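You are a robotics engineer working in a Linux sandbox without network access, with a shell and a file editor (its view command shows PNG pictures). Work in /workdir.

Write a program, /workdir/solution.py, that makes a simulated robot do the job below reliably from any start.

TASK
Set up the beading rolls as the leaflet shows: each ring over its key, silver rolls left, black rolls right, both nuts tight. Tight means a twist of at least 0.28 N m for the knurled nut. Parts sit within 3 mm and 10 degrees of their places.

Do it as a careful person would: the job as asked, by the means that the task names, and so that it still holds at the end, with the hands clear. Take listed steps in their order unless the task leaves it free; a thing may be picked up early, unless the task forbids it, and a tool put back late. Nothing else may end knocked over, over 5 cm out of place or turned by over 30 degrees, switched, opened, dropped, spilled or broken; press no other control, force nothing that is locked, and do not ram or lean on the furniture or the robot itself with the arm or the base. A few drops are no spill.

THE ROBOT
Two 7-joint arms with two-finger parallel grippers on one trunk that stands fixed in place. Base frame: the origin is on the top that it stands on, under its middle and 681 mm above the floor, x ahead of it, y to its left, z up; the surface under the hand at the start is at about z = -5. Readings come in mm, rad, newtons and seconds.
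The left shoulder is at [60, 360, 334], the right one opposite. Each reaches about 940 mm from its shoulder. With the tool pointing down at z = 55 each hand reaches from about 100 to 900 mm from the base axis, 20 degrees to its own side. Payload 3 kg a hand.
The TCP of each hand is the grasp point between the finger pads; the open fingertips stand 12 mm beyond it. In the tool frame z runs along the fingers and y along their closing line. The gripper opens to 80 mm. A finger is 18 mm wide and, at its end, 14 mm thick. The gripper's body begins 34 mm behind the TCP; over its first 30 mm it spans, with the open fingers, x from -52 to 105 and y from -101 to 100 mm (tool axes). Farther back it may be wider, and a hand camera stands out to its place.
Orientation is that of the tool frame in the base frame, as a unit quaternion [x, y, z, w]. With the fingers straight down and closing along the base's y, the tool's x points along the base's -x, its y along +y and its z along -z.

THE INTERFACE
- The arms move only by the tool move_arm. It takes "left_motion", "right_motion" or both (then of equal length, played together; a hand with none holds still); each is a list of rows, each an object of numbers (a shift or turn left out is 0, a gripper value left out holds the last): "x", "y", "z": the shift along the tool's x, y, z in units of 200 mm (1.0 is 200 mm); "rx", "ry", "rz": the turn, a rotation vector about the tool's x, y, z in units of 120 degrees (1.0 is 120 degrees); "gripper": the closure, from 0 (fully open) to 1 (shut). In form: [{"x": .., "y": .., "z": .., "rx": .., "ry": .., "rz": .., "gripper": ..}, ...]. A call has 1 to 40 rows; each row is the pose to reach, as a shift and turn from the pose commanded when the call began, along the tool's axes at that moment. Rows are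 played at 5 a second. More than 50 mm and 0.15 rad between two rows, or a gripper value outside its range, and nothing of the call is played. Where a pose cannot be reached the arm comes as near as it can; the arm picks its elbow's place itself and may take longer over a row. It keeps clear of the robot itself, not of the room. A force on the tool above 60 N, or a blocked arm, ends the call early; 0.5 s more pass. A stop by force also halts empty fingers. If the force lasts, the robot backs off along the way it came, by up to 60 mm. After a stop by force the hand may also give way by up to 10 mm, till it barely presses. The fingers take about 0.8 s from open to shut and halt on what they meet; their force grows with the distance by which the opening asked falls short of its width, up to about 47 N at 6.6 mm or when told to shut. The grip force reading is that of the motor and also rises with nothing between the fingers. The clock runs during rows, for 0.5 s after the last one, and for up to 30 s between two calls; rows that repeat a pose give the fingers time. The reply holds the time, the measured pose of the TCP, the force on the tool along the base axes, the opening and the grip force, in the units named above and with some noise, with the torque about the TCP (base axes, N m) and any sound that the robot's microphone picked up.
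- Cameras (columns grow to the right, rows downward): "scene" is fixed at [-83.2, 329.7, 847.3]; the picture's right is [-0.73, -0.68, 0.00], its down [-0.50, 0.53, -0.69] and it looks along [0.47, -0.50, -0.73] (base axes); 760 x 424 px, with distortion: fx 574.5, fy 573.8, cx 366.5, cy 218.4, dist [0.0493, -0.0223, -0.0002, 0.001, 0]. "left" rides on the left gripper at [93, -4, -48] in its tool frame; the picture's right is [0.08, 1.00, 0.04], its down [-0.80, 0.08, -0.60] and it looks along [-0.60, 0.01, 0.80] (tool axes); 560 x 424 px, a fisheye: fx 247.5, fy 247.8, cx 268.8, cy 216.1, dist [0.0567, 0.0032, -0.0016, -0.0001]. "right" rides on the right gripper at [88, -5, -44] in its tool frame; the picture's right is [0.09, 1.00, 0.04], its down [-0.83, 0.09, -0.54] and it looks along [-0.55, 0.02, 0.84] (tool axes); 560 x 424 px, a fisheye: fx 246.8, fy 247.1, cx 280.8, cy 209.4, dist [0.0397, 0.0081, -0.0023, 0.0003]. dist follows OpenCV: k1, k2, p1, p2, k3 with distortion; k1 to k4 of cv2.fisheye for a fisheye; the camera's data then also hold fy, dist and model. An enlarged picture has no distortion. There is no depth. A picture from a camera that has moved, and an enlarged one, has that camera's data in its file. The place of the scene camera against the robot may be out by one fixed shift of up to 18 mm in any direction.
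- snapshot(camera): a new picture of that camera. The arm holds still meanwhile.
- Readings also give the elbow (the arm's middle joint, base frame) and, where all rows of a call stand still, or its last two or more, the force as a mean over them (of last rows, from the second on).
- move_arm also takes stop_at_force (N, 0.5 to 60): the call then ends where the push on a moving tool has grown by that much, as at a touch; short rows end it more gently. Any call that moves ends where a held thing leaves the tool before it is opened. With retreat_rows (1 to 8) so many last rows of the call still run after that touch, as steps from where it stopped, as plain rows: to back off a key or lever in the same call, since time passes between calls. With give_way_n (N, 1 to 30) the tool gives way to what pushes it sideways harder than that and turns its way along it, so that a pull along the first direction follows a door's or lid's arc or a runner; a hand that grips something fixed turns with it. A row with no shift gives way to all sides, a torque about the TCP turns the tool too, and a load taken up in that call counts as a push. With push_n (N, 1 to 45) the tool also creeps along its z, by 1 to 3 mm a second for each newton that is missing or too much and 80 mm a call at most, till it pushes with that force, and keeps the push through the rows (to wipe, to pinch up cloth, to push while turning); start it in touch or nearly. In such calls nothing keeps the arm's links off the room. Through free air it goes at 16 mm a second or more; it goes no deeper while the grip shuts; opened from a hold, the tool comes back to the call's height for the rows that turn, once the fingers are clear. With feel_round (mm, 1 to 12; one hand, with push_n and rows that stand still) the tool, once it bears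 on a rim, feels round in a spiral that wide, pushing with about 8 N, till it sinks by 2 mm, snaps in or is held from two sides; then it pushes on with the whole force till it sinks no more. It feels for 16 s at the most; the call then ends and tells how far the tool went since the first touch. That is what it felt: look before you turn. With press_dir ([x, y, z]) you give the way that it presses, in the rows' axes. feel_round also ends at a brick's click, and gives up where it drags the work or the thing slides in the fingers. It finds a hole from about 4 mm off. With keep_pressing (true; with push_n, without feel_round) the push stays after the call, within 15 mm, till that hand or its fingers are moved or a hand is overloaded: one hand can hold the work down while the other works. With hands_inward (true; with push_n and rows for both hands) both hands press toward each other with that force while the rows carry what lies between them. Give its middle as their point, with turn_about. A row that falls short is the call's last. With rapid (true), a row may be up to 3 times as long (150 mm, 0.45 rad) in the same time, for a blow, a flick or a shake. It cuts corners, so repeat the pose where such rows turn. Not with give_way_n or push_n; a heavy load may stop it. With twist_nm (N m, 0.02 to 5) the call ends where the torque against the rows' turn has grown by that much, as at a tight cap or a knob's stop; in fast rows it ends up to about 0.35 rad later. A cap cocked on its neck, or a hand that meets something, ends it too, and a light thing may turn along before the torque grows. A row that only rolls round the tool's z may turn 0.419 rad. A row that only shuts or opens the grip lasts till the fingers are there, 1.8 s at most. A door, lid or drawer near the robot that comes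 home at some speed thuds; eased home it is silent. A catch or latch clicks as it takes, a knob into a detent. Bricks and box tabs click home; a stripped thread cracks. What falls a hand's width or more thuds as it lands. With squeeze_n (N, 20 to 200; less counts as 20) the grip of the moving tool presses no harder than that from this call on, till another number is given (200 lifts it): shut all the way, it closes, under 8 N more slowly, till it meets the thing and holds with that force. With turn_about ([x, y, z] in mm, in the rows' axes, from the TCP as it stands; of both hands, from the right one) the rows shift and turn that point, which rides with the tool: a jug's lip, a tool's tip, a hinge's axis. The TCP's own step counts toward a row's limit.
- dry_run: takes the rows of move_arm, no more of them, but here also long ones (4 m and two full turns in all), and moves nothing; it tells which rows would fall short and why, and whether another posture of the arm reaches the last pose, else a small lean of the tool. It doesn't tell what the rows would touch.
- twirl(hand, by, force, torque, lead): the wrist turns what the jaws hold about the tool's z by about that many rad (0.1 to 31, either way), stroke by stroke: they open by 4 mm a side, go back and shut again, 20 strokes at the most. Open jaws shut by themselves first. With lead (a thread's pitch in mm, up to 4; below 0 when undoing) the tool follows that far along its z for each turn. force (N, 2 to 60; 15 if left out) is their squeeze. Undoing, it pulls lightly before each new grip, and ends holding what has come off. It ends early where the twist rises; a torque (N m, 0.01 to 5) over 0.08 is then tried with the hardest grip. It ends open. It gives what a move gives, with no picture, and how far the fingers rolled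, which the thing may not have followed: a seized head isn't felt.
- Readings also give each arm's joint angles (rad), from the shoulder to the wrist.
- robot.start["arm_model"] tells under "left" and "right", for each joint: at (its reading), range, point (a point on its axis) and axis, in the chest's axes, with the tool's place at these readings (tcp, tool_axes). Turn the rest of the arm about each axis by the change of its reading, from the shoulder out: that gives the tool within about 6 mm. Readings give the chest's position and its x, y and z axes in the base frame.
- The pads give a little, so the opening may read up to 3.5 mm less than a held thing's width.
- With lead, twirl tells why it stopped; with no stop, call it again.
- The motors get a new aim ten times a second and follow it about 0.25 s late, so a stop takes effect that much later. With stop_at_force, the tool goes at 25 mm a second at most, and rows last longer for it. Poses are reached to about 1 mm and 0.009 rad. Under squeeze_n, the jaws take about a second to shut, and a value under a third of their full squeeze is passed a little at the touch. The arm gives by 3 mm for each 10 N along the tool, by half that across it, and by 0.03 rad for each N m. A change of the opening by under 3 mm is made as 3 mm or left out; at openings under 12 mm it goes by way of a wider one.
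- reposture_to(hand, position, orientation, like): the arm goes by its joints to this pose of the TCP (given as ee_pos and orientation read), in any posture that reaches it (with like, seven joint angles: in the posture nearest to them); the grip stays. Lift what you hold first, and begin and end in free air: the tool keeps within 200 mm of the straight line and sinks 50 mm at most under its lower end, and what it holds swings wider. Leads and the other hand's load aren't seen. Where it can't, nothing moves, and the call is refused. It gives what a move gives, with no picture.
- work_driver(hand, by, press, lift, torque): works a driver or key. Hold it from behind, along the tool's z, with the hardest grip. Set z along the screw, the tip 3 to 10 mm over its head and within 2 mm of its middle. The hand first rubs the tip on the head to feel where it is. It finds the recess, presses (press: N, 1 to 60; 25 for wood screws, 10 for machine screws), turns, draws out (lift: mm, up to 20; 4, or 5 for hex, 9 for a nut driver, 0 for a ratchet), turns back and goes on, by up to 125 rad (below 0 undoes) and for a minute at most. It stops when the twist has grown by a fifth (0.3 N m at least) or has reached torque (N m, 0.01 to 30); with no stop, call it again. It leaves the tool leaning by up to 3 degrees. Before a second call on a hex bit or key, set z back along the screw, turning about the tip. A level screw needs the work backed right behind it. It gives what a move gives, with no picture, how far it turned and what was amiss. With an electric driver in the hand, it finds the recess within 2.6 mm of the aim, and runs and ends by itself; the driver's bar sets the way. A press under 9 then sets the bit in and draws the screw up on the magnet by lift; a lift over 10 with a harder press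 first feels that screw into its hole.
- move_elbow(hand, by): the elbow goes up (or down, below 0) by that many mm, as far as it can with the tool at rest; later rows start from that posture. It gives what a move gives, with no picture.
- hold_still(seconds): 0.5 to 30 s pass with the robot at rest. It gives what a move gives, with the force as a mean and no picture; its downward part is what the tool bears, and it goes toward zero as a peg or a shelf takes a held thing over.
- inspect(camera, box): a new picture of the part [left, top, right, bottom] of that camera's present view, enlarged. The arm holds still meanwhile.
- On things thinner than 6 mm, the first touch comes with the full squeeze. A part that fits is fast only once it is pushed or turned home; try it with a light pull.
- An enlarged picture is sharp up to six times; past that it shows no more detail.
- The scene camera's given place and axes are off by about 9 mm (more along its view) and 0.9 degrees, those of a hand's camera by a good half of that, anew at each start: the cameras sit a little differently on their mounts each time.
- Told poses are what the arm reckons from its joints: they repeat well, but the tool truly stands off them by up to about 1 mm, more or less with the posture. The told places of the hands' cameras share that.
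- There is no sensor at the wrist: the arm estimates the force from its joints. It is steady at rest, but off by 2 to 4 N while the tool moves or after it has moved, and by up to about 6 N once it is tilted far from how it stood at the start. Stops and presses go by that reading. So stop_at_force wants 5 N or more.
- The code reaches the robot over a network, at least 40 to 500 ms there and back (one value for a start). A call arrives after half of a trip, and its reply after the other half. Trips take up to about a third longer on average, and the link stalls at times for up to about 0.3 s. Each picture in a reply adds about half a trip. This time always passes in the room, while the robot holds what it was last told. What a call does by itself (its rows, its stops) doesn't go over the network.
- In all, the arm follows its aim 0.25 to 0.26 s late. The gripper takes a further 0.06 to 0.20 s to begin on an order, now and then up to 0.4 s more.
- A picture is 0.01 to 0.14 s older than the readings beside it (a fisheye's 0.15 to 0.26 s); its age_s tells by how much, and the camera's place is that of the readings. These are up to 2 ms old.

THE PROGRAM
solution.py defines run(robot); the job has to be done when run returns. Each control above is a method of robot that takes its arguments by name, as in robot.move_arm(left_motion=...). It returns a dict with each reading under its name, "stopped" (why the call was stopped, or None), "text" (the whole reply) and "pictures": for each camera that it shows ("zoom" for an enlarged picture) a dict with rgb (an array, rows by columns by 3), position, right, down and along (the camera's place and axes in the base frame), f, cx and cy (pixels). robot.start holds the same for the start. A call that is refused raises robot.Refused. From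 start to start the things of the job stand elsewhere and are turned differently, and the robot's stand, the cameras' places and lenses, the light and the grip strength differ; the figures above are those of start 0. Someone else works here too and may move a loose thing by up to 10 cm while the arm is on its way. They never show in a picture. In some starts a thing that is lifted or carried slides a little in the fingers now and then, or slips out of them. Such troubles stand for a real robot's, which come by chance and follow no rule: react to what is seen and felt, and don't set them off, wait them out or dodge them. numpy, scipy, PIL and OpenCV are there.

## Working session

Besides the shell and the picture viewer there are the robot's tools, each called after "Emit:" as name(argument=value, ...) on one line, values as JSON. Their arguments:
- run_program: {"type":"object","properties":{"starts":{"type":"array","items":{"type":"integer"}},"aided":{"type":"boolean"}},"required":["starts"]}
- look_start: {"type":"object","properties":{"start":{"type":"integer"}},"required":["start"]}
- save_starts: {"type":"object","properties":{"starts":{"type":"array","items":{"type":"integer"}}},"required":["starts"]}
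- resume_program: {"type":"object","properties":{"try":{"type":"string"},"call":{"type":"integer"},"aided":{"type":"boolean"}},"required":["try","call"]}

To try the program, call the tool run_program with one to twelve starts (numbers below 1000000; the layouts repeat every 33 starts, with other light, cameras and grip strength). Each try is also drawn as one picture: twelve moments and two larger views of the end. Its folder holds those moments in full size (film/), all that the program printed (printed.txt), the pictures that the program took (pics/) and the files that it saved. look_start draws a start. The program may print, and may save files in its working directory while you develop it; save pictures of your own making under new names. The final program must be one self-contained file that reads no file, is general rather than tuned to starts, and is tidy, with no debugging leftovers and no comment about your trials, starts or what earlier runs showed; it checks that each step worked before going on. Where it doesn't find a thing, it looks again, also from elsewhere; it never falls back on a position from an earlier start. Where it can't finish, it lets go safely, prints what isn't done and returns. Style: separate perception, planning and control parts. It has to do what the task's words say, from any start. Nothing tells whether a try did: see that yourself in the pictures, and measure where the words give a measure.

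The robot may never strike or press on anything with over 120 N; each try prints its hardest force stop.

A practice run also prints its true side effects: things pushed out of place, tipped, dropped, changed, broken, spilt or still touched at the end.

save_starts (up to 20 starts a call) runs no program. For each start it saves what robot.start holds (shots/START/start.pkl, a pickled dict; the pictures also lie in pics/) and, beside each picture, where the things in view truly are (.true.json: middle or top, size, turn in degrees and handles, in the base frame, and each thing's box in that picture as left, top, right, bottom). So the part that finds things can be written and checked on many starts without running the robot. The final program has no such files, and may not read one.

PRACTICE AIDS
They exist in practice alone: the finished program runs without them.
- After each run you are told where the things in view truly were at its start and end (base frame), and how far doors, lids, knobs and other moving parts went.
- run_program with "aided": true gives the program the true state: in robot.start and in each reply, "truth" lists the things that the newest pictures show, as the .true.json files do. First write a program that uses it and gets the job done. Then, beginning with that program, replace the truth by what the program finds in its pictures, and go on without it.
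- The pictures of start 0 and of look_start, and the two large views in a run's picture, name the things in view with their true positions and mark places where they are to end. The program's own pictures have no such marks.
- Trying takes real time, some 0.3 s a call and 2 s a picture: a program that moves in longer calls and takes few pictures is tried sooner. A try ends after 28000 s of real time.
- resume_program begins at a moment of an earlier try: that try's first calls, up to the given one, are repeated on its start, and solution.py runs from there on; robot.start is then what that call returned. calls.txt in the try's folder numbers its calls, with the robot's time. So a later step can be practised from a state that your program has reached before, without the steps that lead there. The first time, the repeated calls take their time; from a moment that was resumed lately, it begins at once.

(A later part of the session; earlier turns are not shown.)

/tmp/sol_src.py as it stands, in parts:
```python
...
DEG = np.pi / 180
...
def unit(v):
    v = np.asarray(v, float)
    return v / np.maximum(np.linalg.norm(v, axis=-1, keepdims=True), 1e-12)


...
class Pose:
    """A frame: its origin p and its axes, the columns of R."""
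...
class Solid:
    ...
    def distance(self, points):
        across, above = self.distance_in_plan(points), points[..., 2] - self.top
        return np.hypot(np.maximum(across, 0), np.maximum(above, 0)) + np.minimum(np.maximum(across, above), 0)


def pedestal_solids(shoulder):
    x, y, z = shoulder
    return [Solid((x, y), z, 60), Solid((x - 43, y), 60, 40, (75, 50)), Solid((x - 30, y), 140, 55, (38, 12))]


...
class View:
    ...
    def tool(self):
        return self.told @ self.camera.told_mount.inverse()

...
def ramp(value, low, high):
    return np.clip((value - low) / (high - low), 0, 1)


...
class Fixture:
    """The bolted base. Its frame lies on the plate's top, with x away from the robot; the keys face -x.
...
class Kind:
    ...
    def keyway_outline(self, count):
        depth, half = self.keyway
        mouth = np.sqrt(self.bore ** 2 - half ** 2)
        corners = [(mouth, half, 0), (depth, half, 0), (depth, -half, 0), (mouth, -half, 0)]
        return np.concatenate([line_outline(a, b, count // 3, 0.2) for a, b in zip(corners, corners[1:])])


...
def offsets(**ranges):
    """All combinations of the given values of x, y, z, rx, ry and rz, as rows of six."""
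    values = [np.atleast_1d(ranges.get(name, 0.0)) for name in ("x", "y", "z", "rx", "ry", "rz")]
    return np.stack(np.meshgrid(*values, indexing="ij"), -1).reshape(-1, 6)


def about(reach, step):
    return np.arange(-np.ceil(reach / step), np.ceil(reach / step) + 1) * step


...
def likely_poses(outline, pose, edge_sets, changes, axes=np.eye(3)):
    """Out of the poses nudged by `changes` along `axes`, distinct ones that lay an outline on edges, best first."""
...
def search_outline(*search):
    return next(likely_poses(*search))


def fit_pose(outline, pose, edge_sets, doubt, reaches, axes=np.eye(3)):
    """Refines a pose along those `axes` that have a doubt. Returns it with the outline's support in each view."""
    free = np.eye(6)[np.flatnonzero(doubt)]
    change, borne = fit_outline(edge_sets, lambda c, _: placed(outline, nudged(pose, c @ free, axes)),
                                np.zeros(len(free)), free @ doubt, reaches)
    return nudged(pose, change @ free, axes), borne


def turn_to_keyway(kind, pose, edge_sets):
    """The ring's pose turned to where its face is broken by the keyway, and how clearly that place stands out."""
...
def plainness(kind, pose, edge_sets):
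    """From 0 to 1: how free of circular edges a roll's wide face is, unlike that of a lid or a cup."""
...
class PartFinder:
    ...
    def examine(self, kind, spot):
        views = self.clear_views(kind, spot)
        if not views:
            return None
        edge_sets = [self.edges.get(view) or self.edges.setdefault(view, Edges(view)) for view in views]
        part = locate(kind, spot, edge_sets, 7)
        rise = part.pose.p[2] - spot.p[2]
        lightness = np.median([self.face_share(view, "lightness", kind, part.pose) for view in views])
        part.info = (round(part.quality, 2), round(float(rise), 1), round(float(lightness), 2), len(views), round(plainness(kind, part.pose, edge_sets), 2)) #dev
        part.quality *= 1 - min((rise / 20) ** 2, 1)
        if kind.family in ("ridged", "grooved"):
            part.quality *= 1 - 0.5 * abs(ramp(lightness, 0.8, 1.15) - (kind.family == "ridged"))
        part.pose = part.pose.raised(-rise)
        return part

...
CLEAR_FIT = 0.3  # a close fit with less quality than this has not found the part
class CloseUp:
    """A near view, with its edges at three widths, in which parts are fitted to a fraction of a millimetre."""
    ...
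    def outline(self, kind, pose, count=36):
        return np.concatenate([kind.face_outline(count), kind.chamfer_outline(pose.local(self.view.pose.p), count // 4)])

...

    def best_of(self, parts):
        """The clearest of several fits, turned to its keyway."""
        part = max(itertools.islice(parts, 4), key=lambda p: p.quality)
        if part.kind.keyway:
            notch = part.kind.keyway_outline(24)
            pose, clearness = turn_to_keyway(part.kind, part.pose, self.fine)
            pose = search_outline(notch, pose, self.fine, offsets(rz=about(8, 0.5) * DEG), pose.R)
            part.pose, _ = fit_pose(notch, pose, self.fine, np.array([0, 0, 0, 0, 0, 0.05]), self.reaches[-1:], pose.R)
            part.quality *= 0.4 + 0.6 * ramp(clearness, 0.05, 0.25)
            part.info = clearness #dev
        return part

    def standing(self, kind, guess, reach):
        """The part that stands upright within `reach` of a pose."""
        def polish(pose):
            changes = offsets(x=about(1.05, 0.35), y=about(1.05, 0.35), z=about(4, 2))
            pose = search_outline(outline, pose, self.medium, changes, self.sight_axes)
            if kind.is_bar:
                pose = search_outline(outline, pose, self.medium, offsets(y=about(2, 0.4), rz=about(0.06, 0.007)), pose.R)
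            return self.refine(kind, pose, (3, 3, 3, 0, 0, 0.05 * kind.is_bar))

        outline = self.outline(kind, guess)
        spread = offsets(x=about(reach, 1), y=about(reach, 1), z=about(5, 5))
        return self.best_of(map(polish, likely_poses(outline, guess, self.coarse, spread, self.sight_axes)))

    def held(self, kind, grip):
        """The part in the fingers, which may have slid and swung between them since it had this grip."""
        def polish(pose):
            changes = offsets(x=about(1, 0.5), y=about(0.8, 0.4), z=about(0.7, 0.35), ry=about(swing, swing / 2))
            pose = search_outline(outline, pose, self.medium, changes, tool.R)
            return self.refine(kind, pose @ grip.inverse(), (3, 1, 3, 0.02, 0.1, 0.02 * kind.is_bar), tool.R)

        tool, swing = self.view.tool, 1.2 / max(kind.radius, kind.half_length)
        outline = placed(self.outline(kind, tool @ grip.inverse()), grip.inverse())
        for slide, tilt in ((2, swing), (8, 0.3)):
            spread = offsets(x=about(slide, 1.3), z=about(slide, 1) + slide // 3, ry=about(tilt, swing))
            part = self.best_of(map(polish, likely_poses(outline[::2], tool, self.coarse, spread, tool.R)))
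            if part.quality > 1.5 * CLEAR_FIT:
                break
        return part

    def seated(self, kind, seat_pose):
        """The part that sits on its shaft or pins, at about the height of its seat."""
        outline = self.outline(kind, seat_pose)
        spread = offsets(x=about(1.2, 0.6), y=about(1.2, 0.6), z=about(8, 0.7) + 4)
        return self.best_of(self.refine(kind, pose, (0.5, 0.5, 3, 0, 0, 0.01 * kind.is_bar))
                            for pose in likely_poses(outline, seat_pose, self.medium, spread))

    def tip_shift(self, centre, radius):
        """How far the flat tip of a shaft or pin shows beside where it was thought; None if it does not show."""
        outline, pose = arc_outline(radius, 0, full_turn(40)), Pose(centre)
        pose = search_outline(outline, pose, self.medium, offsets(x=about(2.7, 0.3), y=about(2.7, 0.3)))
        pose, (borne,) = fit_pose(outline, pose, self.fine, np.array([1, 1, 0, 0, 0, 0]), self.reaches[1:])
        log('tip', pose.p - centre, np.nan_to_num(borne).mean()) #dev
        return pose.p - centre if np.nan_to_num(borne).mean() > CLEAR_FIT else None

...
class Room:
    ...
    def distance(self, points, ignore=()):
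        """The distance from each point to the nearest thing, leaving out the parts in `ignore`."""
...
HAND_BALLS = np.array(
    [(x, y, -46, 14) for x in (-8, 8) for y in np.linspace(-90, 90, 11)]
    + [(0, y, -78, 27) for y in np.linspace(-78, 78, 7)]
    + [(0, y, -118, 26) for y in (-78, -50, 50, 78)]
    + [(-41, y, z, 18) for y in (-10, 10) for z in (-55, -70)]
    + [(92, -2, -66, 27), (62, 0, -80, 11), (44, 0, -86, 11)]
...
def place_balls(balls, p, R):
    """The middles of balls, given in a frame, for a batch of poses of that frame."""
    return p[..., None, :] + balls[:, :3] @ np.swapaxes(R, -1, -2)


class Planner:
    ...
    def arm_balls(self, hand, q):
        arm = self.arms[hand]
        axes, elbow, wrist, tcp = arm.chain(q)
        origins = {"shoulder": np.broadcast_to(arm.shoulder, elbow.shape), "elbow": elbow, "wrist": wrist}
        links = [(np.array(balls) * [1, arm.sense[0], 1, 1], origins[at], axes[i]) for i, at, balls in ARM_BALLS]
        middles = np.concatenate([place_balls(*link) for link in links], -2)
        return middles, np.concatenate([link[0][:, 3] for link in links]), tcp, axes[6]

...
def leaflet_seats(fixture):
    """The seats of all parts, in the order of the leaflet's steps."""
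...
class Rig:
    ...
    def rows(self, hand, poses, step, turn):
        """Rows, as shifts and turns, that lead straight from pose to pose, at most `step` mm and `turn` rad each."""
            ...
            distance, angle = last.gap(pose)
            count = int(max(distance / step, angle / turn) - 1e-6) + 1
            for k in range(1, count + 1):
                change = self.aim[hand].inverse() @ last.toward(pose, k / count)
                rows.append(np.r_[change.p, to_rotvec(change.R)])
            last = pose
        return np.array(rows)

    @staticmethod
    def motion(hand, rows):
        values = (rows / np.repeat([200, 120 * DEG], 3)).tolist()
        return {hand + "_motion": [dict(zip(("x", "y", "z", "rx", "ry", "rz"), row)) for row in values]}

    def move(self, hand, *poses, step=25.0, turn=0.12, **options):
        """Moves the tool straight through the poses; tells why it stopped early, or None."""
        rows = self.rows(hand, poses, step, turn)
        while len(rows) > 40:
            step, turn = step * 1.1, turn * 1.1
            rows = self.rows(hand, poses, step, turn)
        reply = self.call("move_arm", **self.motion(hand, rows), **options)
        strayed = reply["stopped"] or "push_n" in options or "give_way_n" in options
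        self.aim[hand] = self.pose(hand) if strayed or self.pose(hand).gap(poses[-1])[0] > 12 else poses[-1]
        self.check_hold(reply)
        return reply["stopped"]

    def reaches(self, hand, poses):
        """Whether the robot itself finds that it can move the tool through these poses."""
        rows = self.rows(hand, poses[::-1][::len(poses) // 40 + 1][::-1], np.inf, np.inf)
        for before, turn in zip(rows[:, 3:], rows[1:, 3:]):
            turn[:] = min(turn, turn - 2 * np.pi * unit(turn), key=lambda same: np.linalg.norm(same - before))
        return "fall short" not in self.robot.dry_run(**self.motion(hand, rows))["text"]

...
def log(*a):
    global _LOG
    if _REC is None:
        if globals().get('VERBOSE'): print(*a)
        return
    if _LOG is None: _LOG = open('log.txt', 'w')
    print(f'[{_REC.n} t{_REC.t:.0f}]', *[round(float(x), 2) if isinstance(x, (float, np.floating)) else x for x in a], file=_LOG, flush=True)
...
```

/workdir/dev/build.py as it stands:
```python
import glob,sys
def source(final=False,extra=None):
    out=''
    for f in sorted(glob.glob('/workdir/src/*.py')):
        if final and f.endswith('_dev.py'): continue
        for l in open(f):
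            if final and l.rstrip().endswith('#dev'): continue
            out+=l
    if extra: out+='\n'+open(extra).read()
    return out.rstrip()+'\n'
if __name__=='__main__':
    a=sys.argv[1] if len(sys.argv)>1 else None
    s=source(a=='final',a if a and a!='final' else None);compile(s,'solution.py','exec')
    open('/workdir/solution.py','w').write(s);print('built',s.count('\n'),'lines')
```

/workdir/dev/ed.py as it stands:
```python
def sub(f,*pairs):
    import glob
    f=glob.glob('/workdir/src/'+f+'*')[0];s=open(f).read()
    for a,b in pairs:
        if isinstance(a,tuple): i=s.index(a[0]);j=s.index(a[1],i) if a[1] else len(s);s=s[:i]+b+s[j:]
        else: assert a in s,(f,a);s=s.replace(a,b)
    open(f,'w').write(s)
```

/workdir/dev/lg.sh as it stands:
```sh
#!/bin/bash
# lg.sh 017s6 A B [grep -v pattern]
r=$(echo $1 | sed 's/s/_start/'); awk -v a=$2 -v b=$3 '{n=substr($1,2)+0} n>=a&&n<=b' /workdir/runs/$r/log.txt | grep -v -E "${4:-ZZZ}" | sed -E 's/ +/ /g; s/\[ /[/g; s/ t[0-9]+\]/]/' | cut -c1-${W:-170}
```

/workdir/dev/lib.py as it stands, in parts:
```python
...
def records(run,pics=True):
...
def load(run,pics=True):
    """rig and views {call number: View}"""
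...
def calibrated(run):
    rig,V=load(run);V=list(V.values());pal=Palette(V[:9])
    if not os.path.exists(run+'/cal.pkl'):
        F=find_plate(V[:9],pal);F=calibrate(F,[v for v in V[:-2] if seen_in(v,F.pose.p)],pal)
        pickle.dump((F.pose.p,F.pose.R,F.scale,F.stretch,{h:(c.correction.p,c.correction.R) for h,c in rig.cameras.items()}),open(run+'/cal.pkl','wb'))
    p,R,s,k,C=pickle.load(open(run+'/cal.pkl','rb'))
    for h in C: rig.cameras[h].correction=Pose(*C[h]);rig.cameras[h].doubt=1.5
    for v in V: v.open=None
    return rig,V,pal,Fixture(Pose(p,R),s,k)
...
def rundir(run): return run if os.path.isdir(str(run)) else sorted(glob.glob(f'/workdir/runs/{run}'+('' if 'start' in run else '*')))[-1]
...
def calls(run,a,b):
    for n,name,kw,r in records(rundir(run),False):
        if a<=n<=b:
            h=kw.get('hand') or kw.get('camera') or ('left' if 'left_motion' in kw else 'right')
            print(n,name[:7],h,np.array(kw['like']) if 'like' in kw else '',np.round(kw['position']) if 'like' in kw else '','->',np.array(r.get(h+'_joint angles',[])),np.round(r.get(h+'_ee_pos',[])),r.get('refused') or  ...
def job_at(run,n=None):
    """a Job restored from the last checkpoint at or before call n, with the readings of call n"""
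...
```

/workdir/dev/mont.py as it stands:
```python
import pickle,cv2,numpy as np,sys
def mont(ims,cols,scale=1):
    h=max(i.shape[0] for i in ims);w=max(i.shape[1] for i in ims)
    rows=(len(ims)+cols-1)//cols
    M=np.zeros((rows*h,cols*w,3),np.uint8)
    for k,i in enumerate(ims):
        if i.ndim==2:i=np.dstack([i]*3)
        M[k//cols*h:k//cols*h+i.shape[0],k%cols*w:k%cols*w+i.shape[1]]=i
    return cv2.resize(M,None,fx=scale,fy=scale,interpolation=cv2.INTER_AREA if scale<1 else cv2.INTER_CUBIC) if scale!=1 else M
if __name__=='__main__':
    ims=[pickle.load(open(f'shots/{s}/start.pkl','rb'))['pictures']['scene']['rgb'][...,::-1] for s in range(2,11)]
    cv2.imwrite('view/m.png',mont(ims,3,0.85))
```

```bash
cd /workdir && grep -n "SEAT left knurled" runs/017_start7/log.txt; n=$(grep "=== SEAT left knurled" runs/017_start7/log.txt | sed -E 's/^\[([0-9]+).*/\1/'); W=210 dev/lg.sh 017s7 $n $((n+60)) | head -60; ls runs/017_start7/state*; cat dev/sum.py
```

```text
205:[339 t569] === SEAT left knurled nut cpu 42.0
[339] SEATED steady bridge [0.03 -0.46 0.34] 0.05 q 0.55
[339] === SEAT left knurled nut cpu 42.0
[339] approach left [85.15 -73.88 14.87] cost 3.32 [-0.03 1.25 1.34 2.36 -1.08 1.15 -1.55]
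[341] way left 22 [[288, 77, 217], [189, -144, 220], [102, -83, 220], [85, -74, 85]] off 0.08 [0.14 0.77 1.17 2.42 -0.62 0.8 -1.84]
[344] measure knurled nut [1.59 -0.07 0.37] dz 0.37 dyaw 0.0 q 0.85
[346] grasp -36.9
[348] TROUBLE Trouble('the fingers did not get it')
[348] approach right [47.21 184.23 15.37] cost 4.73 [0.25 1.06 1.05 2.26 -1.9 0.3 -2.5 ]
[350] way left 13 [[85, -74, 85], [91, -69, 122], [161, -8, 430], [166, -4, 440]] off 0.0 [-0.68 0.86 2.23 2.19 -0.36 1.67 -1.89]
[354] hop left 4 0.0 [0. -0.6 0. 1.6 0. 1.7 0. ]
[357] hop right 3 0.02 [-0.48 1.1 2.11 2.33 -0.81 1.06 -3.42]
[359] way right 13 [[145, 119, 440], [143, 117, 444], [125, 140, 266], [47, 184, 85]] off 0.02 [0.27 1.04 1.04 2.26 -1.91 0.29 -2.48]
[362] measure knurled nut [0.61 0.41 0.48] dz 0.48 dyaw 0.0 q 0.55
[364] grasp -0.9
[365] approach right [380. -180. 15.37] cost 1.34 [0.64 0.21 0.04 2.54 -0.62 0.91 -0.38]
[368] move_arm {'right hand out of reach, approached as far as the arm can': 'row 2 (row 2: the arm would meet the other arm; short by 16.0 mm and 0.0 rad)'}
[369] move_arm {'right hand out of reach, approached as far as the arm can': 'row 1 (row 1: the arm would meet the other arm; short by 21.0 mm and 0.0 rad)'}
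[369] BLOCKED <run_path>.Blocked: the right arm found no way up
[369] approach right [380. -180. 15.37] cost 1.62 [0.17 0.14 0.17 2.67 0.97 0.72 0.51]
[370] move_arm {'right hand out of reach, approached as far as the arm can': 'row 1 (row 1: the arm would meet the other arm; short by 14.0 mm and 0.0 rad)'}
[371] move_arm {'right hand out of reach, approached as far as the arm can': 'row 1 (row 1: the arm would meet the other arm; short by 16.0 mm and 0.0 rad)'}
[372] move_arm {'right hand out of reach, approached as far as the arm can': 'row 1 (row 1: the arm would meet the other arm; short by 18.0 mm and 0.0 rad)'}
[373] move_arm {'right hand out of reach, approached as far as the arm can': 'row 1 (row 1: the arm would meet the other arm; short by 21.0 mm and 0.0 rad)'}
[373] BLOCKED <run_path>.Blocked: the right arm found no way up
[373] approach right [320. -140. 15.37] cost 1.95 [0.4 0.2 0.16 2.55 0.35 0.95 0.28]
[374] move_arm {'right hand out of reach, approached as far as the arm can': 'row 1 (row 1: the arm would meet the other arm; short by 15.0 mm and 0.0 rad)'}
[375] move_arm {'right hand out of reach, approached as far as the arm can': 'row 1 (row 1: the arm would meet the other arm; short by 16.0 mm and 0.0 rad)'}
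[376] move_arm {'right hand out of reach, approached as far as the arm can': 'row 1 (row 1: the arm would meet the other arm; short by 18.0 mm and 0.0 rad)'}
[377] move_arm {'right hand out of reach, approached as far as the arm can': 'row 1 (row 1: the arm would meet the other arm; short by 21.0 mm and 0.0 rad)'}
[377] BLOCKED <run_path>.Blocked: the right arm found no way up
[377] approach right [380. -180. 15.37] cost 2.54 [-0.43 0.17 1.01 2.76 -1.62 0.67 -0.54]
[378] move_arm {'right hand out of reach, approached as far as the arm can': 'row 1 (row 1: the arm would meet the other arm; short by 15.0 mm and 0.0 rad)'}
[379] dry_run {'right hand would fall short': 'row 1, 2, 3, 4, 5, 6, 7, 8, 9, 10, 11, 12 (row 1: the arm would meet the other arm; short by 26.0 mm and 0.035 rad; another posture of the arm reaches the last pos
[380] move_arm {'right hand out of reach, approached as far as the arm can': 'row 1 (row 1: the arm would meet the other arm; short by 16.0 mm and 0.0 rad)'}
[381] move_arm {'right hand out of reach, approached as far as the arm can': 'row 1 (row 1: the arm would meet the other arm; short by 18.0 mm and 0.0 rad)'}
[382] move_arm {'right hand out of reach, approached as far as the arm can': 'row 1 (row 1: the arm would meet the other arm; short by 21.0 mm and 0.0 rad)'}
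[382] BLOCKED <run_path>.Blocked: the right arm found no way up
[382] TROUBLE Blocked('no arm gets there')
[382] approach right [380. -180. 15.37] cost 1.46 [1.16 0.23 -0.46 2.55 -0.48 0.85 -0.47]
[383] move_arm {'right hand out of reach, approached as far as the arm can': 'row 1 (row 1: the arm would meet the other arm; short by 15.0 mm and 0.0 rad)'}
[384] move_arm {'right hand out of reach, approached as far as the arm can': 'row 1 (row 1: the arm would meet the other arm; short by 16.0 mm and 0.0 rad)'}
[385] move_arm {'right hand out of reach, approached as far as the arm can': 'row 1 (row 1: the arm would meet the other arm; short by 18.0 mm and 0.0 rad)'}
[386] move_arm {'right hand out of reach, approached as far as the arm can': 'row 1 (row 1: the arm would meet the other arm; short by 21.0 mm and 0.0 rad)'}
[386] BLOCKED <run_path>.Blocked: the right arm found no way up
[386] approach right [380. -180. 15.37] cost 1.85 [0.74 0.16 -0.39 2.66 1.05 0.79 0.47]
[387] move_arm {'right hand out of reach, approached as far as the arm can': 'row 1 (row 1: the arm would meet the other arm; short by 15.0 mm and 0.0 rad)'}
[388] move_arm {'right hand out of reach, approached as far as the arm can': 'row 1 (row 1: the arm would meet the other arm; short by 16.0 mm and 0.0 rad)'}
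[389] move_arm {'right hand out of reach, approached as far as the arm can': 'row 1 (row 1: the arm would meet the other arm; short by 18.0 mm and 0.0 rad)'}
[390] move_arm {'right hand out of reach, approached as far as the arm can': 'row 1 (row 1: the arm would meet the other arm; short by 21.0 mm and 0.0 rad)'}
[390] BLOCKED <run_path>.Blocked: the right arm found no way up
[390] approach right [380. -180. 15.37] cost 1.88 [0.11 0.31 0.49 2.42 -0.44 1.07 -0.09]
[391] move_arm {'right hand out of reach, approached as far as the arm can': 'row 1 (row 1: the arm would meet the other arm; short by 15.0 mm and 0.0 rad)'}
[392] move_arm {'right hand out of reach, approached as far as the arm can': 'row 1 (row 1: the arm would meet the other arm; short by 16.0 mm and 0.0 rad)'}
[393] move_arm {'right hand out of reach, approached as far as the arm can': 'row 1 (row 1: the arm would meet the other arm; short by 18.0 mm and 0.0 rad)'}
[394] move_arm {'right hand out of reach, approached as far as the arm can': 'row 1 (row 1: the arm would meet the other arm; short by 21.0 mm and 0.0 rad)'}
[394] BLOCKED <run_path>.Blocked: the right arm found no way up
[394] approach right [320. -140. 15.37] cost 1.9 [-0.25 0.18 0.74 2.68 0.59 0.76 0.51]
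[395] move_arm {'right hand out of reach, approached as far as the arm can': 'row 1 (row 1: the arm would meet the other arm; short by 15.0 mm and 0.0 rad)'}
[396] move_arm {'right hand out of reach, approached as far as the arm can': 'row 1 (row 1: the arm would meet the other arm; short by 16.0 mm and 0.0 rad)'}
[397] move_arm {'right hand out of reach, approached as far as the arm can': 'row 1 (row 1: the arm would meet the other arm; short by 18.0 mm and 0.0 rad)'}
runs/017_start7/state102.gz
runs/017_start7/state124.gz
runs/017_start7/state143.gz
runs/017_start7/state165.gz
runs/017_start7/state188.gz
runs/017_start7/state210.gz
runs/017_start7/state229.gz
runs/017_start7/state251.gz
runs/017_start7/state270.gz
runs/017_start7/state292.gz
runs/017_start7/state315.gz
runs/017_start7/state339.gz
runs/017_start7/state453.gz
import sys,glob,re,collections,os
# sum.py RUNPREFIX : per start, per seat troubles
for d in sorted(glob.glob(f'/workdir/runs/{sys.argv[1]}'+('' if 'start' in sys.argv[1] else '*')),key=lambda d:int(d.split('start')[1])):
    out=[];seat='survey';C=collections.OrderedDict()
    if not os.path.exists(d+'/log.txt'): print(d,'no log');continue
    for l in open(d+'/log.txt'):
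        m=re.match(r'\[(\d+) t(\d+)\] +(.*)',l)
        if not m: continue
        n,t,x=m.groups()
        if x.startswith('=== SEAT'): seat=''.join(w[0].upper()+w[1:3] for w in x.split('cpu')[0].split()[2:])
        k=None
        if x.startswith('TROUBLE'): k=re.sub(r".*\(['\"](.*)['\"]\)",r'\1',x)[:28]
        elif x.startswith(('WAY FAILED','REFUSED','NOTE')): k=x[:40]
        elif x.startswith('BLOCKED'): k='blk'
        elif 'heard' in x and 'thud' not in x: k=x[x.index('heard'):][:30]
        elif 'stopped' in x and not re.search('as much as was asked|left the tool|torque asked',x): k='STOP '+x[x.index('stopped')+10:][:60]
        if k: C.setdefault((seat,k),[]).append(n)
    P=open(d+'/printed.txt').read().strip().splitlines() or ['']
    print(d.split('/')[-1],f't{t}',P[-1][-70:] if 'Not done' not in P[-1] else 'ND '+P[-1][10:].split(',')[0][:26]+' -'+P[-1].split(' - ')[-1][:50]);last=None;s=''
    for (seat,k),v in C.items(): s+=(f' |{seat}: ' if seat!=last else ', ')+k+'@'+v[0]+(f'x{len(v)}' if len(v)>1 else '');last=seat
    if s: print('   ',s[:900])
```

```bash
cd /workdir && cat > /tmp/a.py <<'E'
exec(open('/workdir/dev/lib.py').read())
calls('017_start7',357,370)
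job=job_at('017_start7',365)
pl=job.mover.planner
for n,name,kw,r in records(rundir('017_start7'),False):
    if n in (359,363,365,368,369,370):
        q=np.array(r['right_joint angles']);m,rad,tcp,ax=pl.arm_balls('right',q[None])
        H=place_balls(HAND_BALLS,tcp,ax)[0]
        mm,rr=pl.resting['left']
        d=np.linalg.norm(m[0][:,None]-mm,axis=-1)-rad[:,None]-rr
        dh=np.linalg.norm(H[:,None]-mm,axis=-1)-HAND_BALLS[:,3:]-rr
        print(n,'arm',d.min().round(1),np.unravel_index(d.argmin(),d.shape),'hand',dh.min().round(1),np.unravel_index(dh.argmin(),dh.shape),[ ((s.distance(m[0])-rad).min().round(1),(s.distance(H)-HAND_BALLS[:,3]).min().round(1)) for s in pedestal_solids(job.rig.arms['left'].shoulder)])
    if n in (366,367): print(r['text'][-300:])
E
python3 /tmp/a.py
```

```text
357 repostu right [-0.48  1.1   2.11  2.33 -0.81  1.06 -3.42] [145. 119. 440.] -> [-0.46  1.12  2.1   2.33 -0.84  1.08 -3.41] [146. 119. 441.] 
358 dry_run right   -> [] [] 
359 move_ar right   -> [ 0.27  1.04  1.04  2.26 -1.91  0.29 -2.48] [ 47. 184.  85.] 
360 move_ar right   -> [ 0.27  1.04  1.04  2.26 -1.9   0.29 -2.48] [ 47. 184.  85.] 
361 hold_st right   -> [ 0.27  1.04  1.04  2.26 -1.9   0.29 -2.48] [ 47. 184.  85.] 
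362 inspect right   -> [] [] 
363 move_ar right   -> [ 0.32  1.22  0.95  2.16 -2.12  0.32 -2.41] [ 48. 185.  16.] 
364 move_ar right   -> [ 0.32  1.22  0.95  2.16 -2.12  0.32 -2.4 ] [ 48. 185.  16.] 
365 move_ar right   -> [ 0.27  1.03  1.04  2.26 -1.9   0.28 -2.48] [ 48. 184.  86.] 
366 move_ar right   -> [ 0.24  0.95  1.09  2.3  -1.77  0.26 -2.54] [ 48. 185. 116.] 
367 move_ar right   -> [ 0.21  0.9   1.15  2.32 -1.61  0.27 -2.65] [ 48. 194. 146.] 
368 move_ar right   -> [ 0.2   0.89  1.19  2.31 -1.51  0.29 -2.73] [ 48. 206. 163.] 
369 move_ar right   -> [ 0.2   0.89  1.19  2.3  -1.51  0.29 -2.73] [ 48. 206. 163.] 
370 move_ar right   -> [ 0.2   0.89  1.19  2.31 -1.51  0.29 -2.73] [ 48. 206. 164.] 
359 arm 142.6 (np.int64(15), np.int64(0)) hand 75.2 (np.int64(37), np.int64(0)) [(np.float64(191.6), np.float64(62.1)), (np.float64(220.0), np.float64(81.7)), (np.float64(201.8), np.float64(66.8))]
363 arm 173.9 (np.int64(15), np.int64(0)) hand 135.5 (np.int64(37), np.int64(2)) [(np.float64(188.9), np.float64(61.0)), (np.float64(179.4), np.float64(53.0)), (np.float64(181.9), np.float64(50.2))]
365 arm 142.4 (np.int64(15), np.int64(0)) hand 73.8 (np.int64(37), np.int64(0)) [(np.float64(191.4), np.float64(60.6)), (np.float64(220.4), np.float64(82.1)), (np.float64(201.9), np.float64(66.2))]
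nt angles: [0.237, 0.951, 1.086, 2.302, -1.775, 0.262, -2.545]
right_elbow: [313.9, -222.9, 486.0]
right joints allow a turn about the tool's z of: [4.887, -2.443]
chest position: [-0.1, 0.1, 334.0]
chest axes: [[1.0, 0.0, 0.0], [0.0, 1.0, 0.0], [0.0, 0.0, 1.0]]
stops so far: 4, the hardest at 257 N
nt angles: [0.211, 0.897, 1.148, 2.316, -1.611, 0.265, -2.655]
right_elbow: [306.1, -230.0, 505.1]
right joints allow a turn about the tool's z of: [4.712, -0.873]
chest position: [-0.1, 0.1, 334.0]
chest axes: [[1.0, 0.0, 0.0], [0.0, 1.0, 0.0], [0.0, 0.0, 1.0]]
stops so far: 4, the hardest at 257 N
368 arm 110.1 (np.int64(15), np.int64(0)) hand 0.8 (np.int64(37), np.int64(0)) [(np.float64(177.5), np.float64(40.6)), (np.float64(260.4), np.float64(135.5)), (np.float64(227.3), np.float64(88.0))]
369 arm 109.7 (np.int64(15), np.int64(0)) hand 0.2 (np.int64(37), np.int64(0)) [(np.float64(177.1), np.float64(39.8)), (np.float64(260.2), np.float64(135.5)), (np.float64(227.0), np.float64(87.9))]
370 arm 109.6 (np.int64(15), np.int64(0)) hand 0.1 (np.int64(37), np.int64(0)) [(np.float64(177.1), np.float64(40.4)), (np.float64(260.6), np.float64(135.9)), (np.float64(227.4), np.float64(88.0))]
```

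```bash
cd /workdir && cat exp/leaf.py; python3 - <<'E'
import cv2,glob,sys
sys.path.insert(0,'dev')
from mont import mont
F=sorted(glob.glob('runs/017_start*/leaflet.png'));ims=[cv2.imread(f) for f in F];print(F,[i.shape for i in ims])
cv2.imwrite('view/m.png',mont(ims,3,1800/3/ims[0].shape[1]))
E
```

```text
_as=after_survey
def after_survey(job,views):
    _as(job,views);F=job.scout.fixture;L=F.pose.apply([270,30,100])
    v=job.mover.look_from([L+[-260,dy,260] for dy in(0,60,-60,120)],L,230);log('LEAFLET')
    if v: cv2.imwrite('leaflet.png',v.rgb[...,::-1])
['runs/017_start0/leaflet.png', 'runs/017_start10/leaflet.png', 'runs/017_start11/leaflet.png', 'runs/017_start3/leaflet.png', 'runs/017_start6/leaflet.png', 'runs/017_start7/leaflet.png', 'runs/017_start9/leaflet.png'] [(560, 560, 3), (560, 560, 3), (560, 560, 3), (560, 560, 3), (560, 560, 3), (560, 560, 3), (560, 560, 3)]
```

View /workdir/view/m.png

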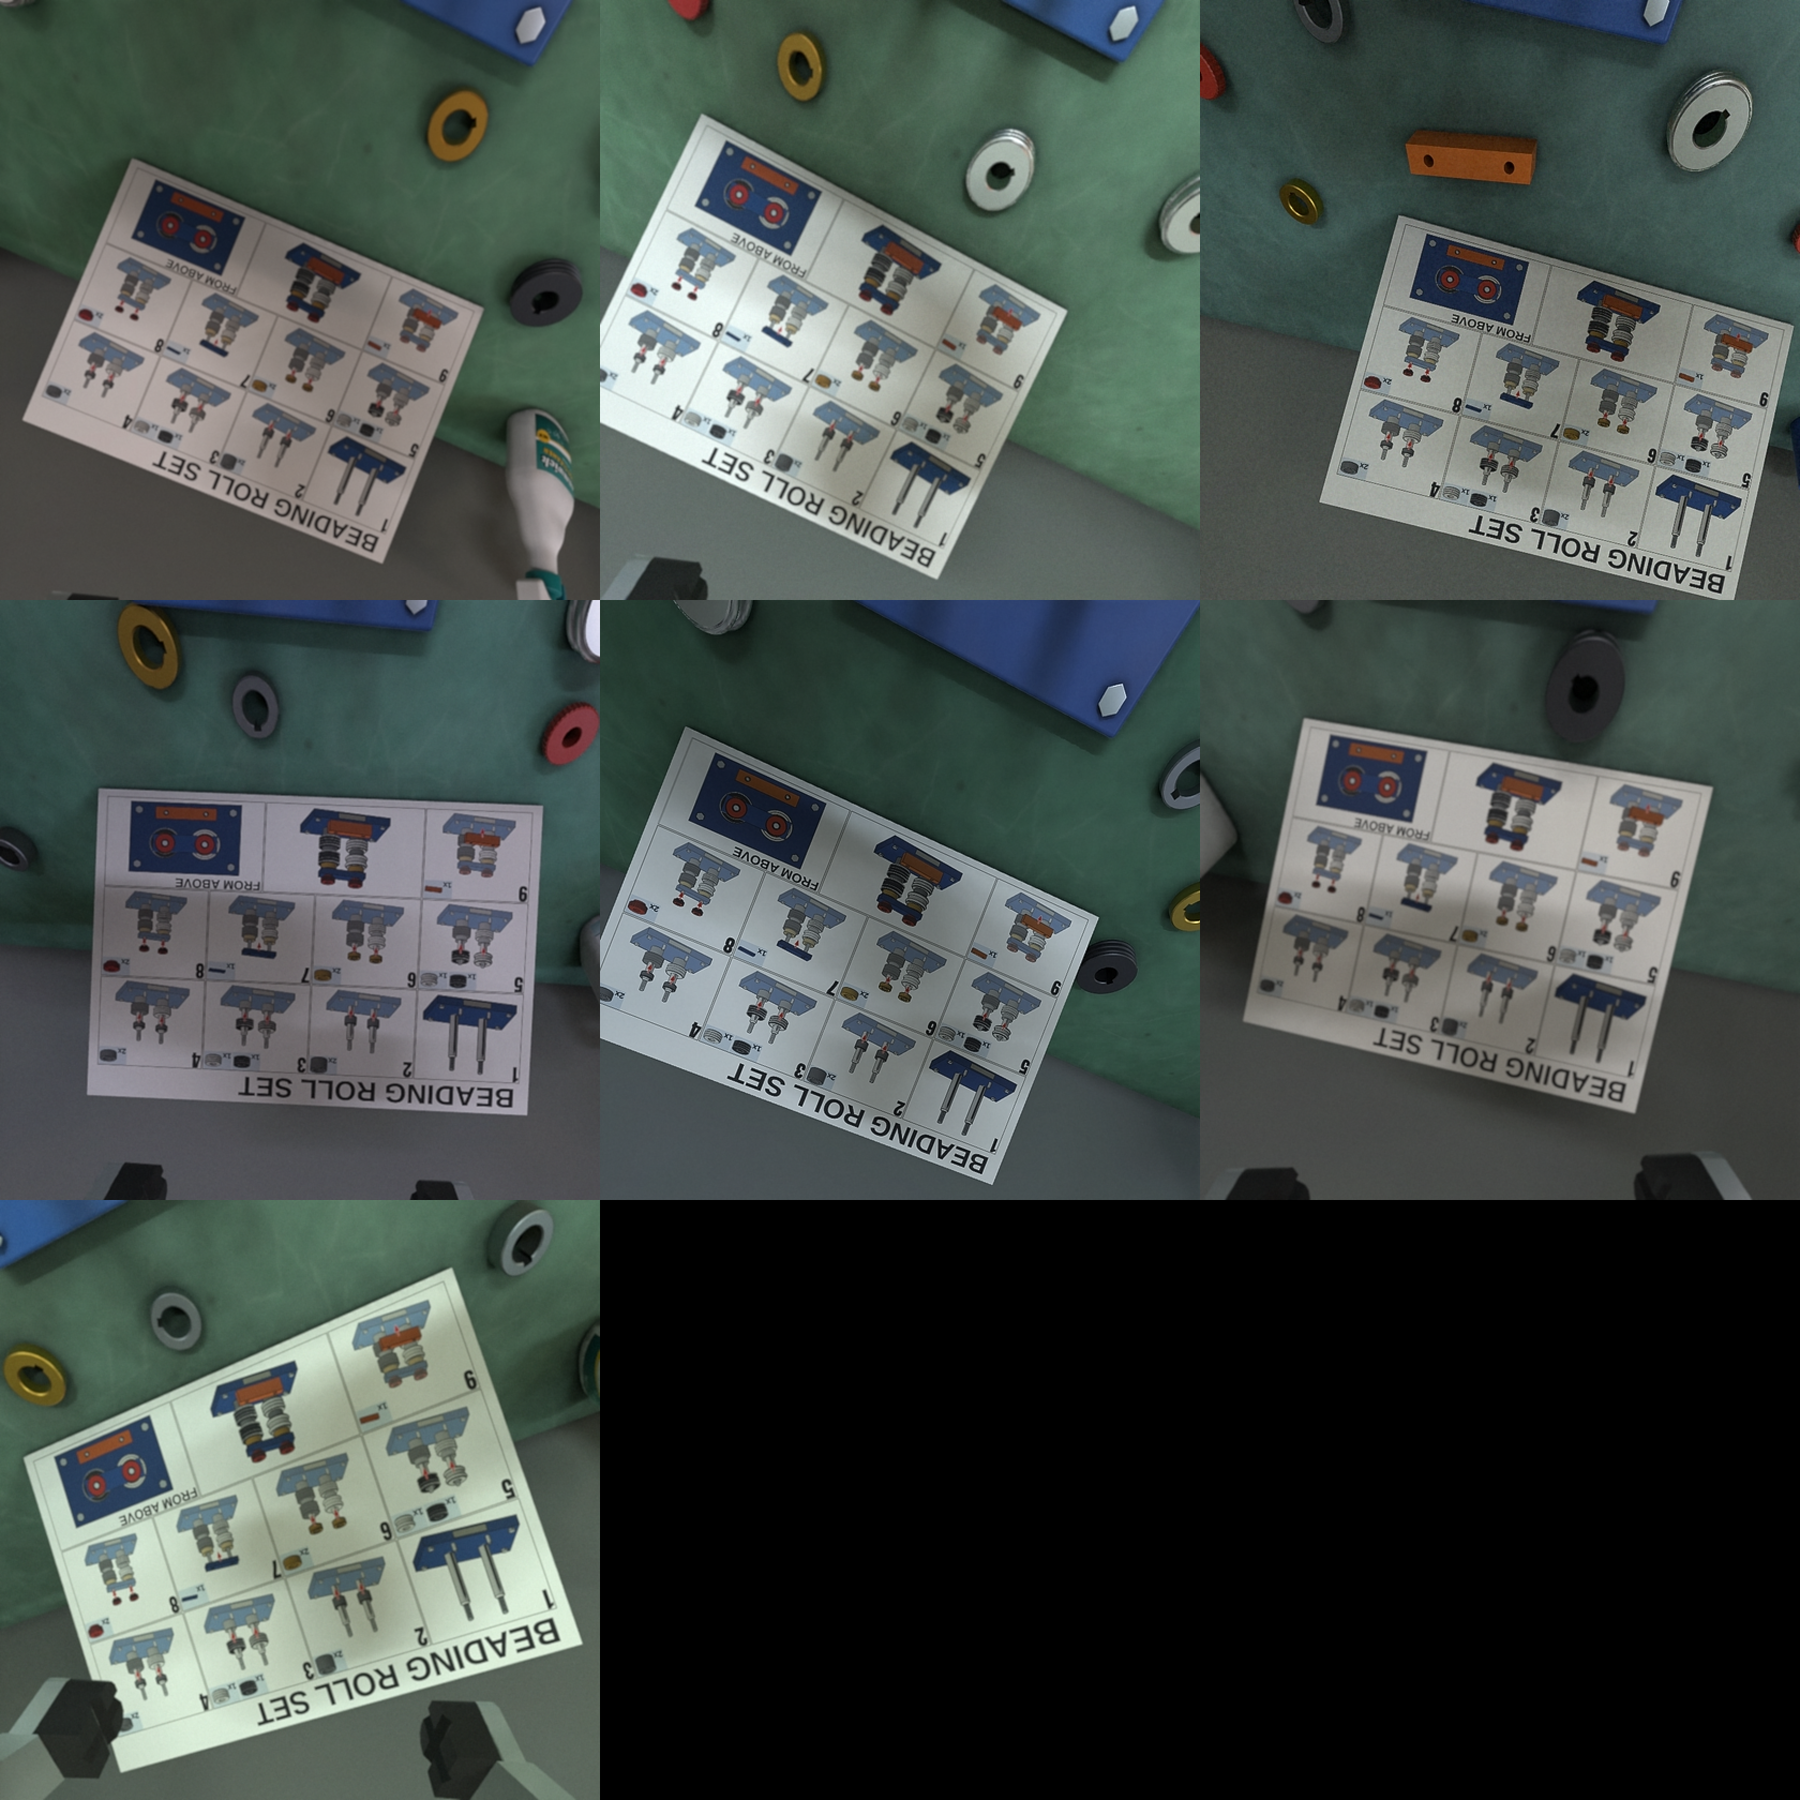

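```bash
cd /workdir && python3 - <<'E'
import cv2,glob,numpy as np
F=sorted(glob.glob('runs/017_start*/leaflet.png'));ims=[cv2.imread(f) for f in F]
ref=ims[3];s=cv2.SIFT_create();N=lambda i:cv2.normalize(i,None,0,255,cv2.NORM_MINMAX);k0,d0=s.detectAndCompute(N(ref),None);rows=[]
for im in ims:
    k,d=s.detectAndCompute(N(im),None);m=[a for a,b in cv2.BFMatcher().knnMatch(d,d0,2) if a.distance<.8*b.distance]
    H,_=cv2.findHomography(np.array([k[a.queryIdx].pt for a in m]),np.array([k0[a.trainIdx].pt for a in m]),cv2.RANSAC,2)
    w=cv2.warpPerspective(N(im),np.diag([4*600/560,4*600/560,1])@H,(2400,2400),flags=cv2.INTER_CUBIC)
    c=lambda x0,x1,y:w[4*(y-13):4*(y+13),4*x0:4*x1][::-1,::-1]
    rows.append(np.hstack([c(305,340,463),c(200,262,459),c(424,488,367),c(95,130,455)]))
cv2.imwrite('view/m.png',np.vstack(rows))
E
```

```text
(no output)
```

View /workdir/view/m.png

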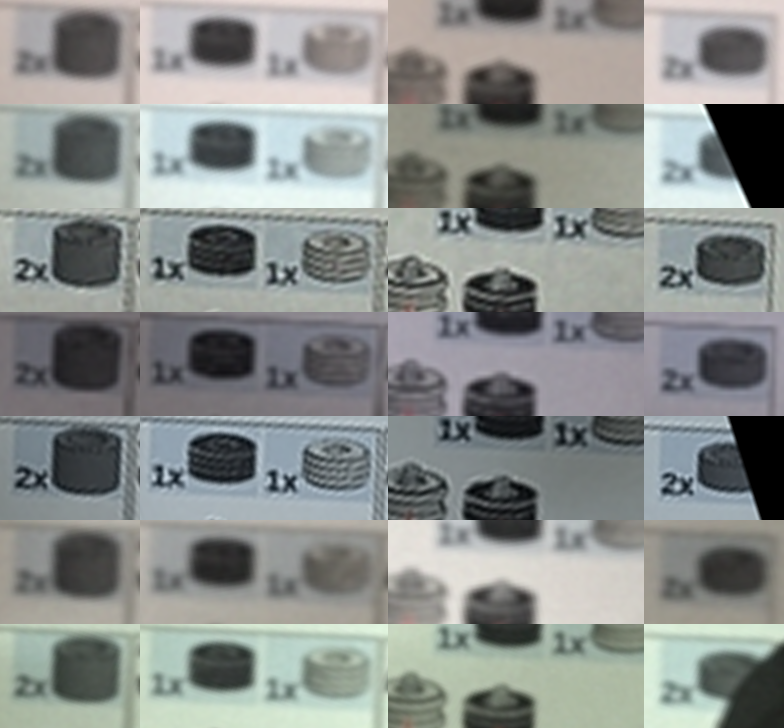

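```bash
cd /workdir && cat > /tmp/e.py <<'E'
exec(open('/workdir/dev/ed.py').read())
sub('28',(('    def best_of(self, parts):','    def standing'),'''    @staticmethod
    def best_of(parts):
        return max(itertools.islice(parts, 4), key=lambda part: part.quality)

    def with_keyway(self, part):
        """The part turned to its keyway, if it has one."""
        if part.kind.keyway:
            notch = part.kind.keyway_outline(24)
            pose, clearness = turn_to_keyway(part.kind, part.pose, self.fine)
            pose = search_outline(notch, pose, self.fine, offsets(rz=about(8, 0.5) * DEG), pose.R)
            part.pose, _ = fit_pose(notch, pose, self.fine, np.array([0, 0, 0, 0, 0, 0.05]), self.reaches[-1:], pose.R)
            part.quality *= 0.4 + 0.6 * ramp(clearness, 0.05, 0.25)
            part.info = clearness #dev
        return part

'''),
('        return self.best_of(map(polish, likely_poses(outline, guess, self.coarse, spread, self.sight_axes)))','        starts = likely_poses(outline, guess, self.coarse, spread, self.sight_axes)\n        return self.with_keyway(self.best_of(map(polish, starts)))'),
('((2, swing), (8, 0.3)):','((2, swing), (2.6, 0.5), (8, 0.3)):'),
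('            part = self.best_of(map(polish, likely_poses(outline[::2], tool, self.coarse, spread, tool.R)))\n            if part.quality > 1.5 * CLEAR_FIT:\n                break\n        return part',
 '            starts = likely_poses(outline[::2], tool, self.coarse, spread, tool.R)\n            fits.append(self.with_keyway(self.best_of(map(polish, starts))))\n            if fits[-1].quality > 1.5 * CLEAR_FIT:\n                break\n        return self.best_of(fits)'),
('        tool, swing = self.view.tool, 1.2','        tool, fits, swing = self.view.tool, [], 1.2'),
("        return pose.p - centre if np.nan_to_num(borne).mean() > CLEAR_FIT else None","        shift, along_view = pose.p - centre, unit(self.sight_axes[:, 2] * [1, 1, 0])\n        return (shift - 0.5 * along_view * (shift @ along_view)) * (np.nan_to_num(borne).mean() > 0.65)"),
('beside where it was thought; None if it does not show.','beside where it was thought, if it shows clearly.'))
sub('26',("        part.quality *= 1 - min((rise / 20) ** 2, 1)\n","        part.quality *= (1 - min((rise / 20) ** 2, 1)) * (0.5 + 0.5 * plainness(kind, part.pose, edge_sets))\n"))
E
python3 /tmp/e.py; cat > dev/se.py <<'E'
exec(open('/workdir/dev/lib.py').read())
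import re
for run in sorted(glob.glob(f'/workdir/runs/{sys.argv[1]}*')):
    L=re.findall(r'\[(\d+) t\d+\] SEATED ([a-z ]+) \[',open(run+'/log.txt').read())
    if not L: continue
    rig,V=load(run,{int(n) for n,_ in L});p,R,s,k,C=pickle.load(open(run+'/cal.pkl','rb'));F=Fixture(Pose(p,R),s,k)
    for h in C: rig.cameras[h].correction=Pose(*C[h]);rig.cameras[h].doubt=1.5
    S=leaflet_seats(F);N=[x.name for x in S];o=''
    for n,name in L:
        i=N.index(name);st=S[i];c=CloseUp(V[int(n)],st.pose.p);a=c.seated(st.kind,st.pose);o+=f' {i}:{a.quality*100:.0f}/{a.pose.p[2]-st.pose.p[2]:.1f}'
        if i<11: st=S[min(i+2,10) if i<10 else 11];a=c.seated(st.kind,st.pose);o+=f'({a.quality*100:.0f})'
    print(run[-8:],o)
E
python3 dev/se.py 017; grep -h "twirl {" runs/017_start*/log.txt | sed -E 's/^\[[0-9]+ t[0-9]+\] +//; s/[0-9.]+/N/g' | sort | uniq -c | cut -c1-330
```

```text
7_start0  0:72/0.5(13) 1:54/0.4(13) 2:72/0.9(10) 3:61/0.1(13) 4:45/0.3(18) 5:63/0.8(21)
_start10  0:63/0.8(14) 1:56/0.8(11)
_start11  0:51/1.4(7) 1:53/1.0(11) 2:44/0.4(7) 3:56/0.2(8) 4:37/-0.0(21) 5:44/-0.3(23) 6:43/-0.4(6) 7:20/0.6(9) 8:59/-0.5(22) 9:78/-0.5(22) 10:55/-1.0(8) 11:49/-0.9 12:61/-0.1
7_start3  0:68/1.0(13) 1:71/1.1(11) 2:53/0.5(8) 3:40/0.9(10) 4:54/0.6(21) 5:70/1.1(11) 6:73/0.6(8) 7:50/0.4(11) 8:52/0.5(24) 9:75/0.3(29) 10:53/0.1(14) 11:83/0.4 12:70/0.3 13:90/0.5
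7_start6  0:60/1.1(12) 1:59/1.0(13) 2:71/0.6(11) 3:51/0.4(13) 4:64/0.7(21) 5:69/0.9(21) 6:56/0.7(14) 7:67/0.7(15) 8:68/0.2(26) 9:85/0.5(24) 10:67/0.4(15) 11:85/0.1 12:81/0.3
7_start7  0:68/1.3(10) 1:46/0.8(12) 2:51/0.6(10) 3:18/1.6(11) 4:62/1.0(20) 5:65/1.2(20) 6:58/0.8(10) 7:36/0.7(9) 8:57/0.1(26) 9:68/0.9(24) 10:55/0.3(10) 11:10/-8.6
7_start9  0:70/1.6(14) 1:67/1.6(12) 2:71/1.2(10) 3:53/0.7(10) 4:61/0.7(21) 5:54/1.0(22) 6:68/0.7(12) 7:75/0.1(14) 8:77/-0.1(24) 9:77/0.5(26) 10:53/-0.1(8) 11:87/0.5 12:79/0.7
     16 twirl {'fingers rolled': N, 'strokes': N}
      1 twirl {'stopped': 'the grip shut on nothing', 'fingers rolled': N, 'strokes': N}
      8 twirl {'stopped': 'the twist at the wrist rose to the torque asked for', 'fingers rolled': N, 'strokes': N}
```

```bash
cd /workdir && grep -n "robot's body" runs/0*/log.txt | cut -c1-200 | awk -F: '{c[$1]++; if(c[$1]<=2) print}'; n=$(grep -m1 "robot's body" runs/021_start6/log.txt | sed -E 's/^\[([0-9]+).*/\1/'); dev/lg.sh 021s6 $((n-6)) $((n+1)); grep -h "survey done" runs/017*/log.txt
```

```text
runs/013_start1/log.txt:103:[154 t312]     move_arm {'left hand out of reach, approached as far as the arm can': "row 14 (row 14: the arm would meet the robot's body; short by 10.0 mm and 0.0 rad)"}
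runs/013_start1/log.txt:117:[166 t341]     move_arm {'left hand out of reach, approached as far as the arm can': "row 21 (row 21: the arm would meet the robot's body; short by 35.0 mm and 0.0 rad)"}
runs/014_start2/log.txt:1:[5 t8]     dry_run {'right hand would fall short': "row 6, 7, 8, 9, 10, 11, 12, 13, 14, 15, 16, 17, 18, 19, 20, 21, 22, 23, 24, 25, 26, 27, 28, 29, 30, 31, 32, 33, 34, 35, 36
runs/014_start2/log.txt:2:[6 t8]     dry_run {'right hand would fall short': "row 30, 31, 32, 33, 34, 35, 36, 37, 38 (row 30: the arm would meet the robot's body; short by 9.0 mm and 0.0 rad; no clear
runs/015_start2/log.txt:3:[1 t0]     dry_run {'right hand would fall short': "row 24, 25, 26, 27, 28, 29, 30, 31, 32, 33, 34, 35, 36 (row 24: the arm would meet the robot's body; short by 5.0 mm and 3
runs/015_start2/log.txt:4:[2 t0]     dry_run {'right hand would fall short': "row 26 (row 26: the arm would meet the robot's body; short by 6.0 mm and 3.91 rad; another posture of the arm reaches the 
runs/021_start6/log.txt:12:[24 t1449]     dry_run {'right hand would fall short': "row 21 (row 21: the arm would meet the robot's body; short by 4.0 mm and 0.0 rad; no clear posture reaches the last p
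runs/021_start6/log.txt:13:[25 t1449]     dry_run {'right hand would fall short': "row 20 (row 20: the arm would meet the robot's body; short by 4.0 mm and 0.0 rad; no clear posture reaches the last p
[19] way right 17 [[407, 35, 440], [406, 60, 383], [401, 156, 196], [400, 170, 92]] off 0.01 [0.61 0.65 0.35 1.85 0.25 0.76 -1.94]
[23] approach right [350.07 197.28 15.98] cost 2.39 [0.98 0.8 0.4 1.67 -1.2 1.38 -0.65]
[24] dry_run {'right hand would fall short': "row 21 (row 21: the arm would meet the robot's body; short by 4.0 mm and 0.0 rad; no clear posture reaches the last pose fro
[25] dry_run {'right hand would fall short': "row 20 (row 20: the arm would meet the robot's body; short by 4.0 mm and 0.0 rad; no clear posture reaches the last pose fro
[93 t145] survey done 25 [ 322.68 -127.29   15.34] 0.99 0.91 cpu 28.94
[97 t137] survey done 25 [ 312.68 -188.67   16.46] 0.9 0.88 cpu 30.02
[102 t148] survey done 28 [ 378.63 -176.03   17.11] 1.02 1.08 cpu 26.56
[94 t123] survey done 25 [284.09 -13.77  11.66] 0.99 0.99 cpu 28.1
[94 t153] survey done 25 [ 321.58 -113.01   16.21] 1.12 1.02 cpu 26.24
[98 t135] survey done 22 [277.72  75.82  19.28] 1.02 1.02 cpu 25.45
[93 t114] survey done 25 [278.81  31.89  19.29] 1.11 1.06 cpu 23.52
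```

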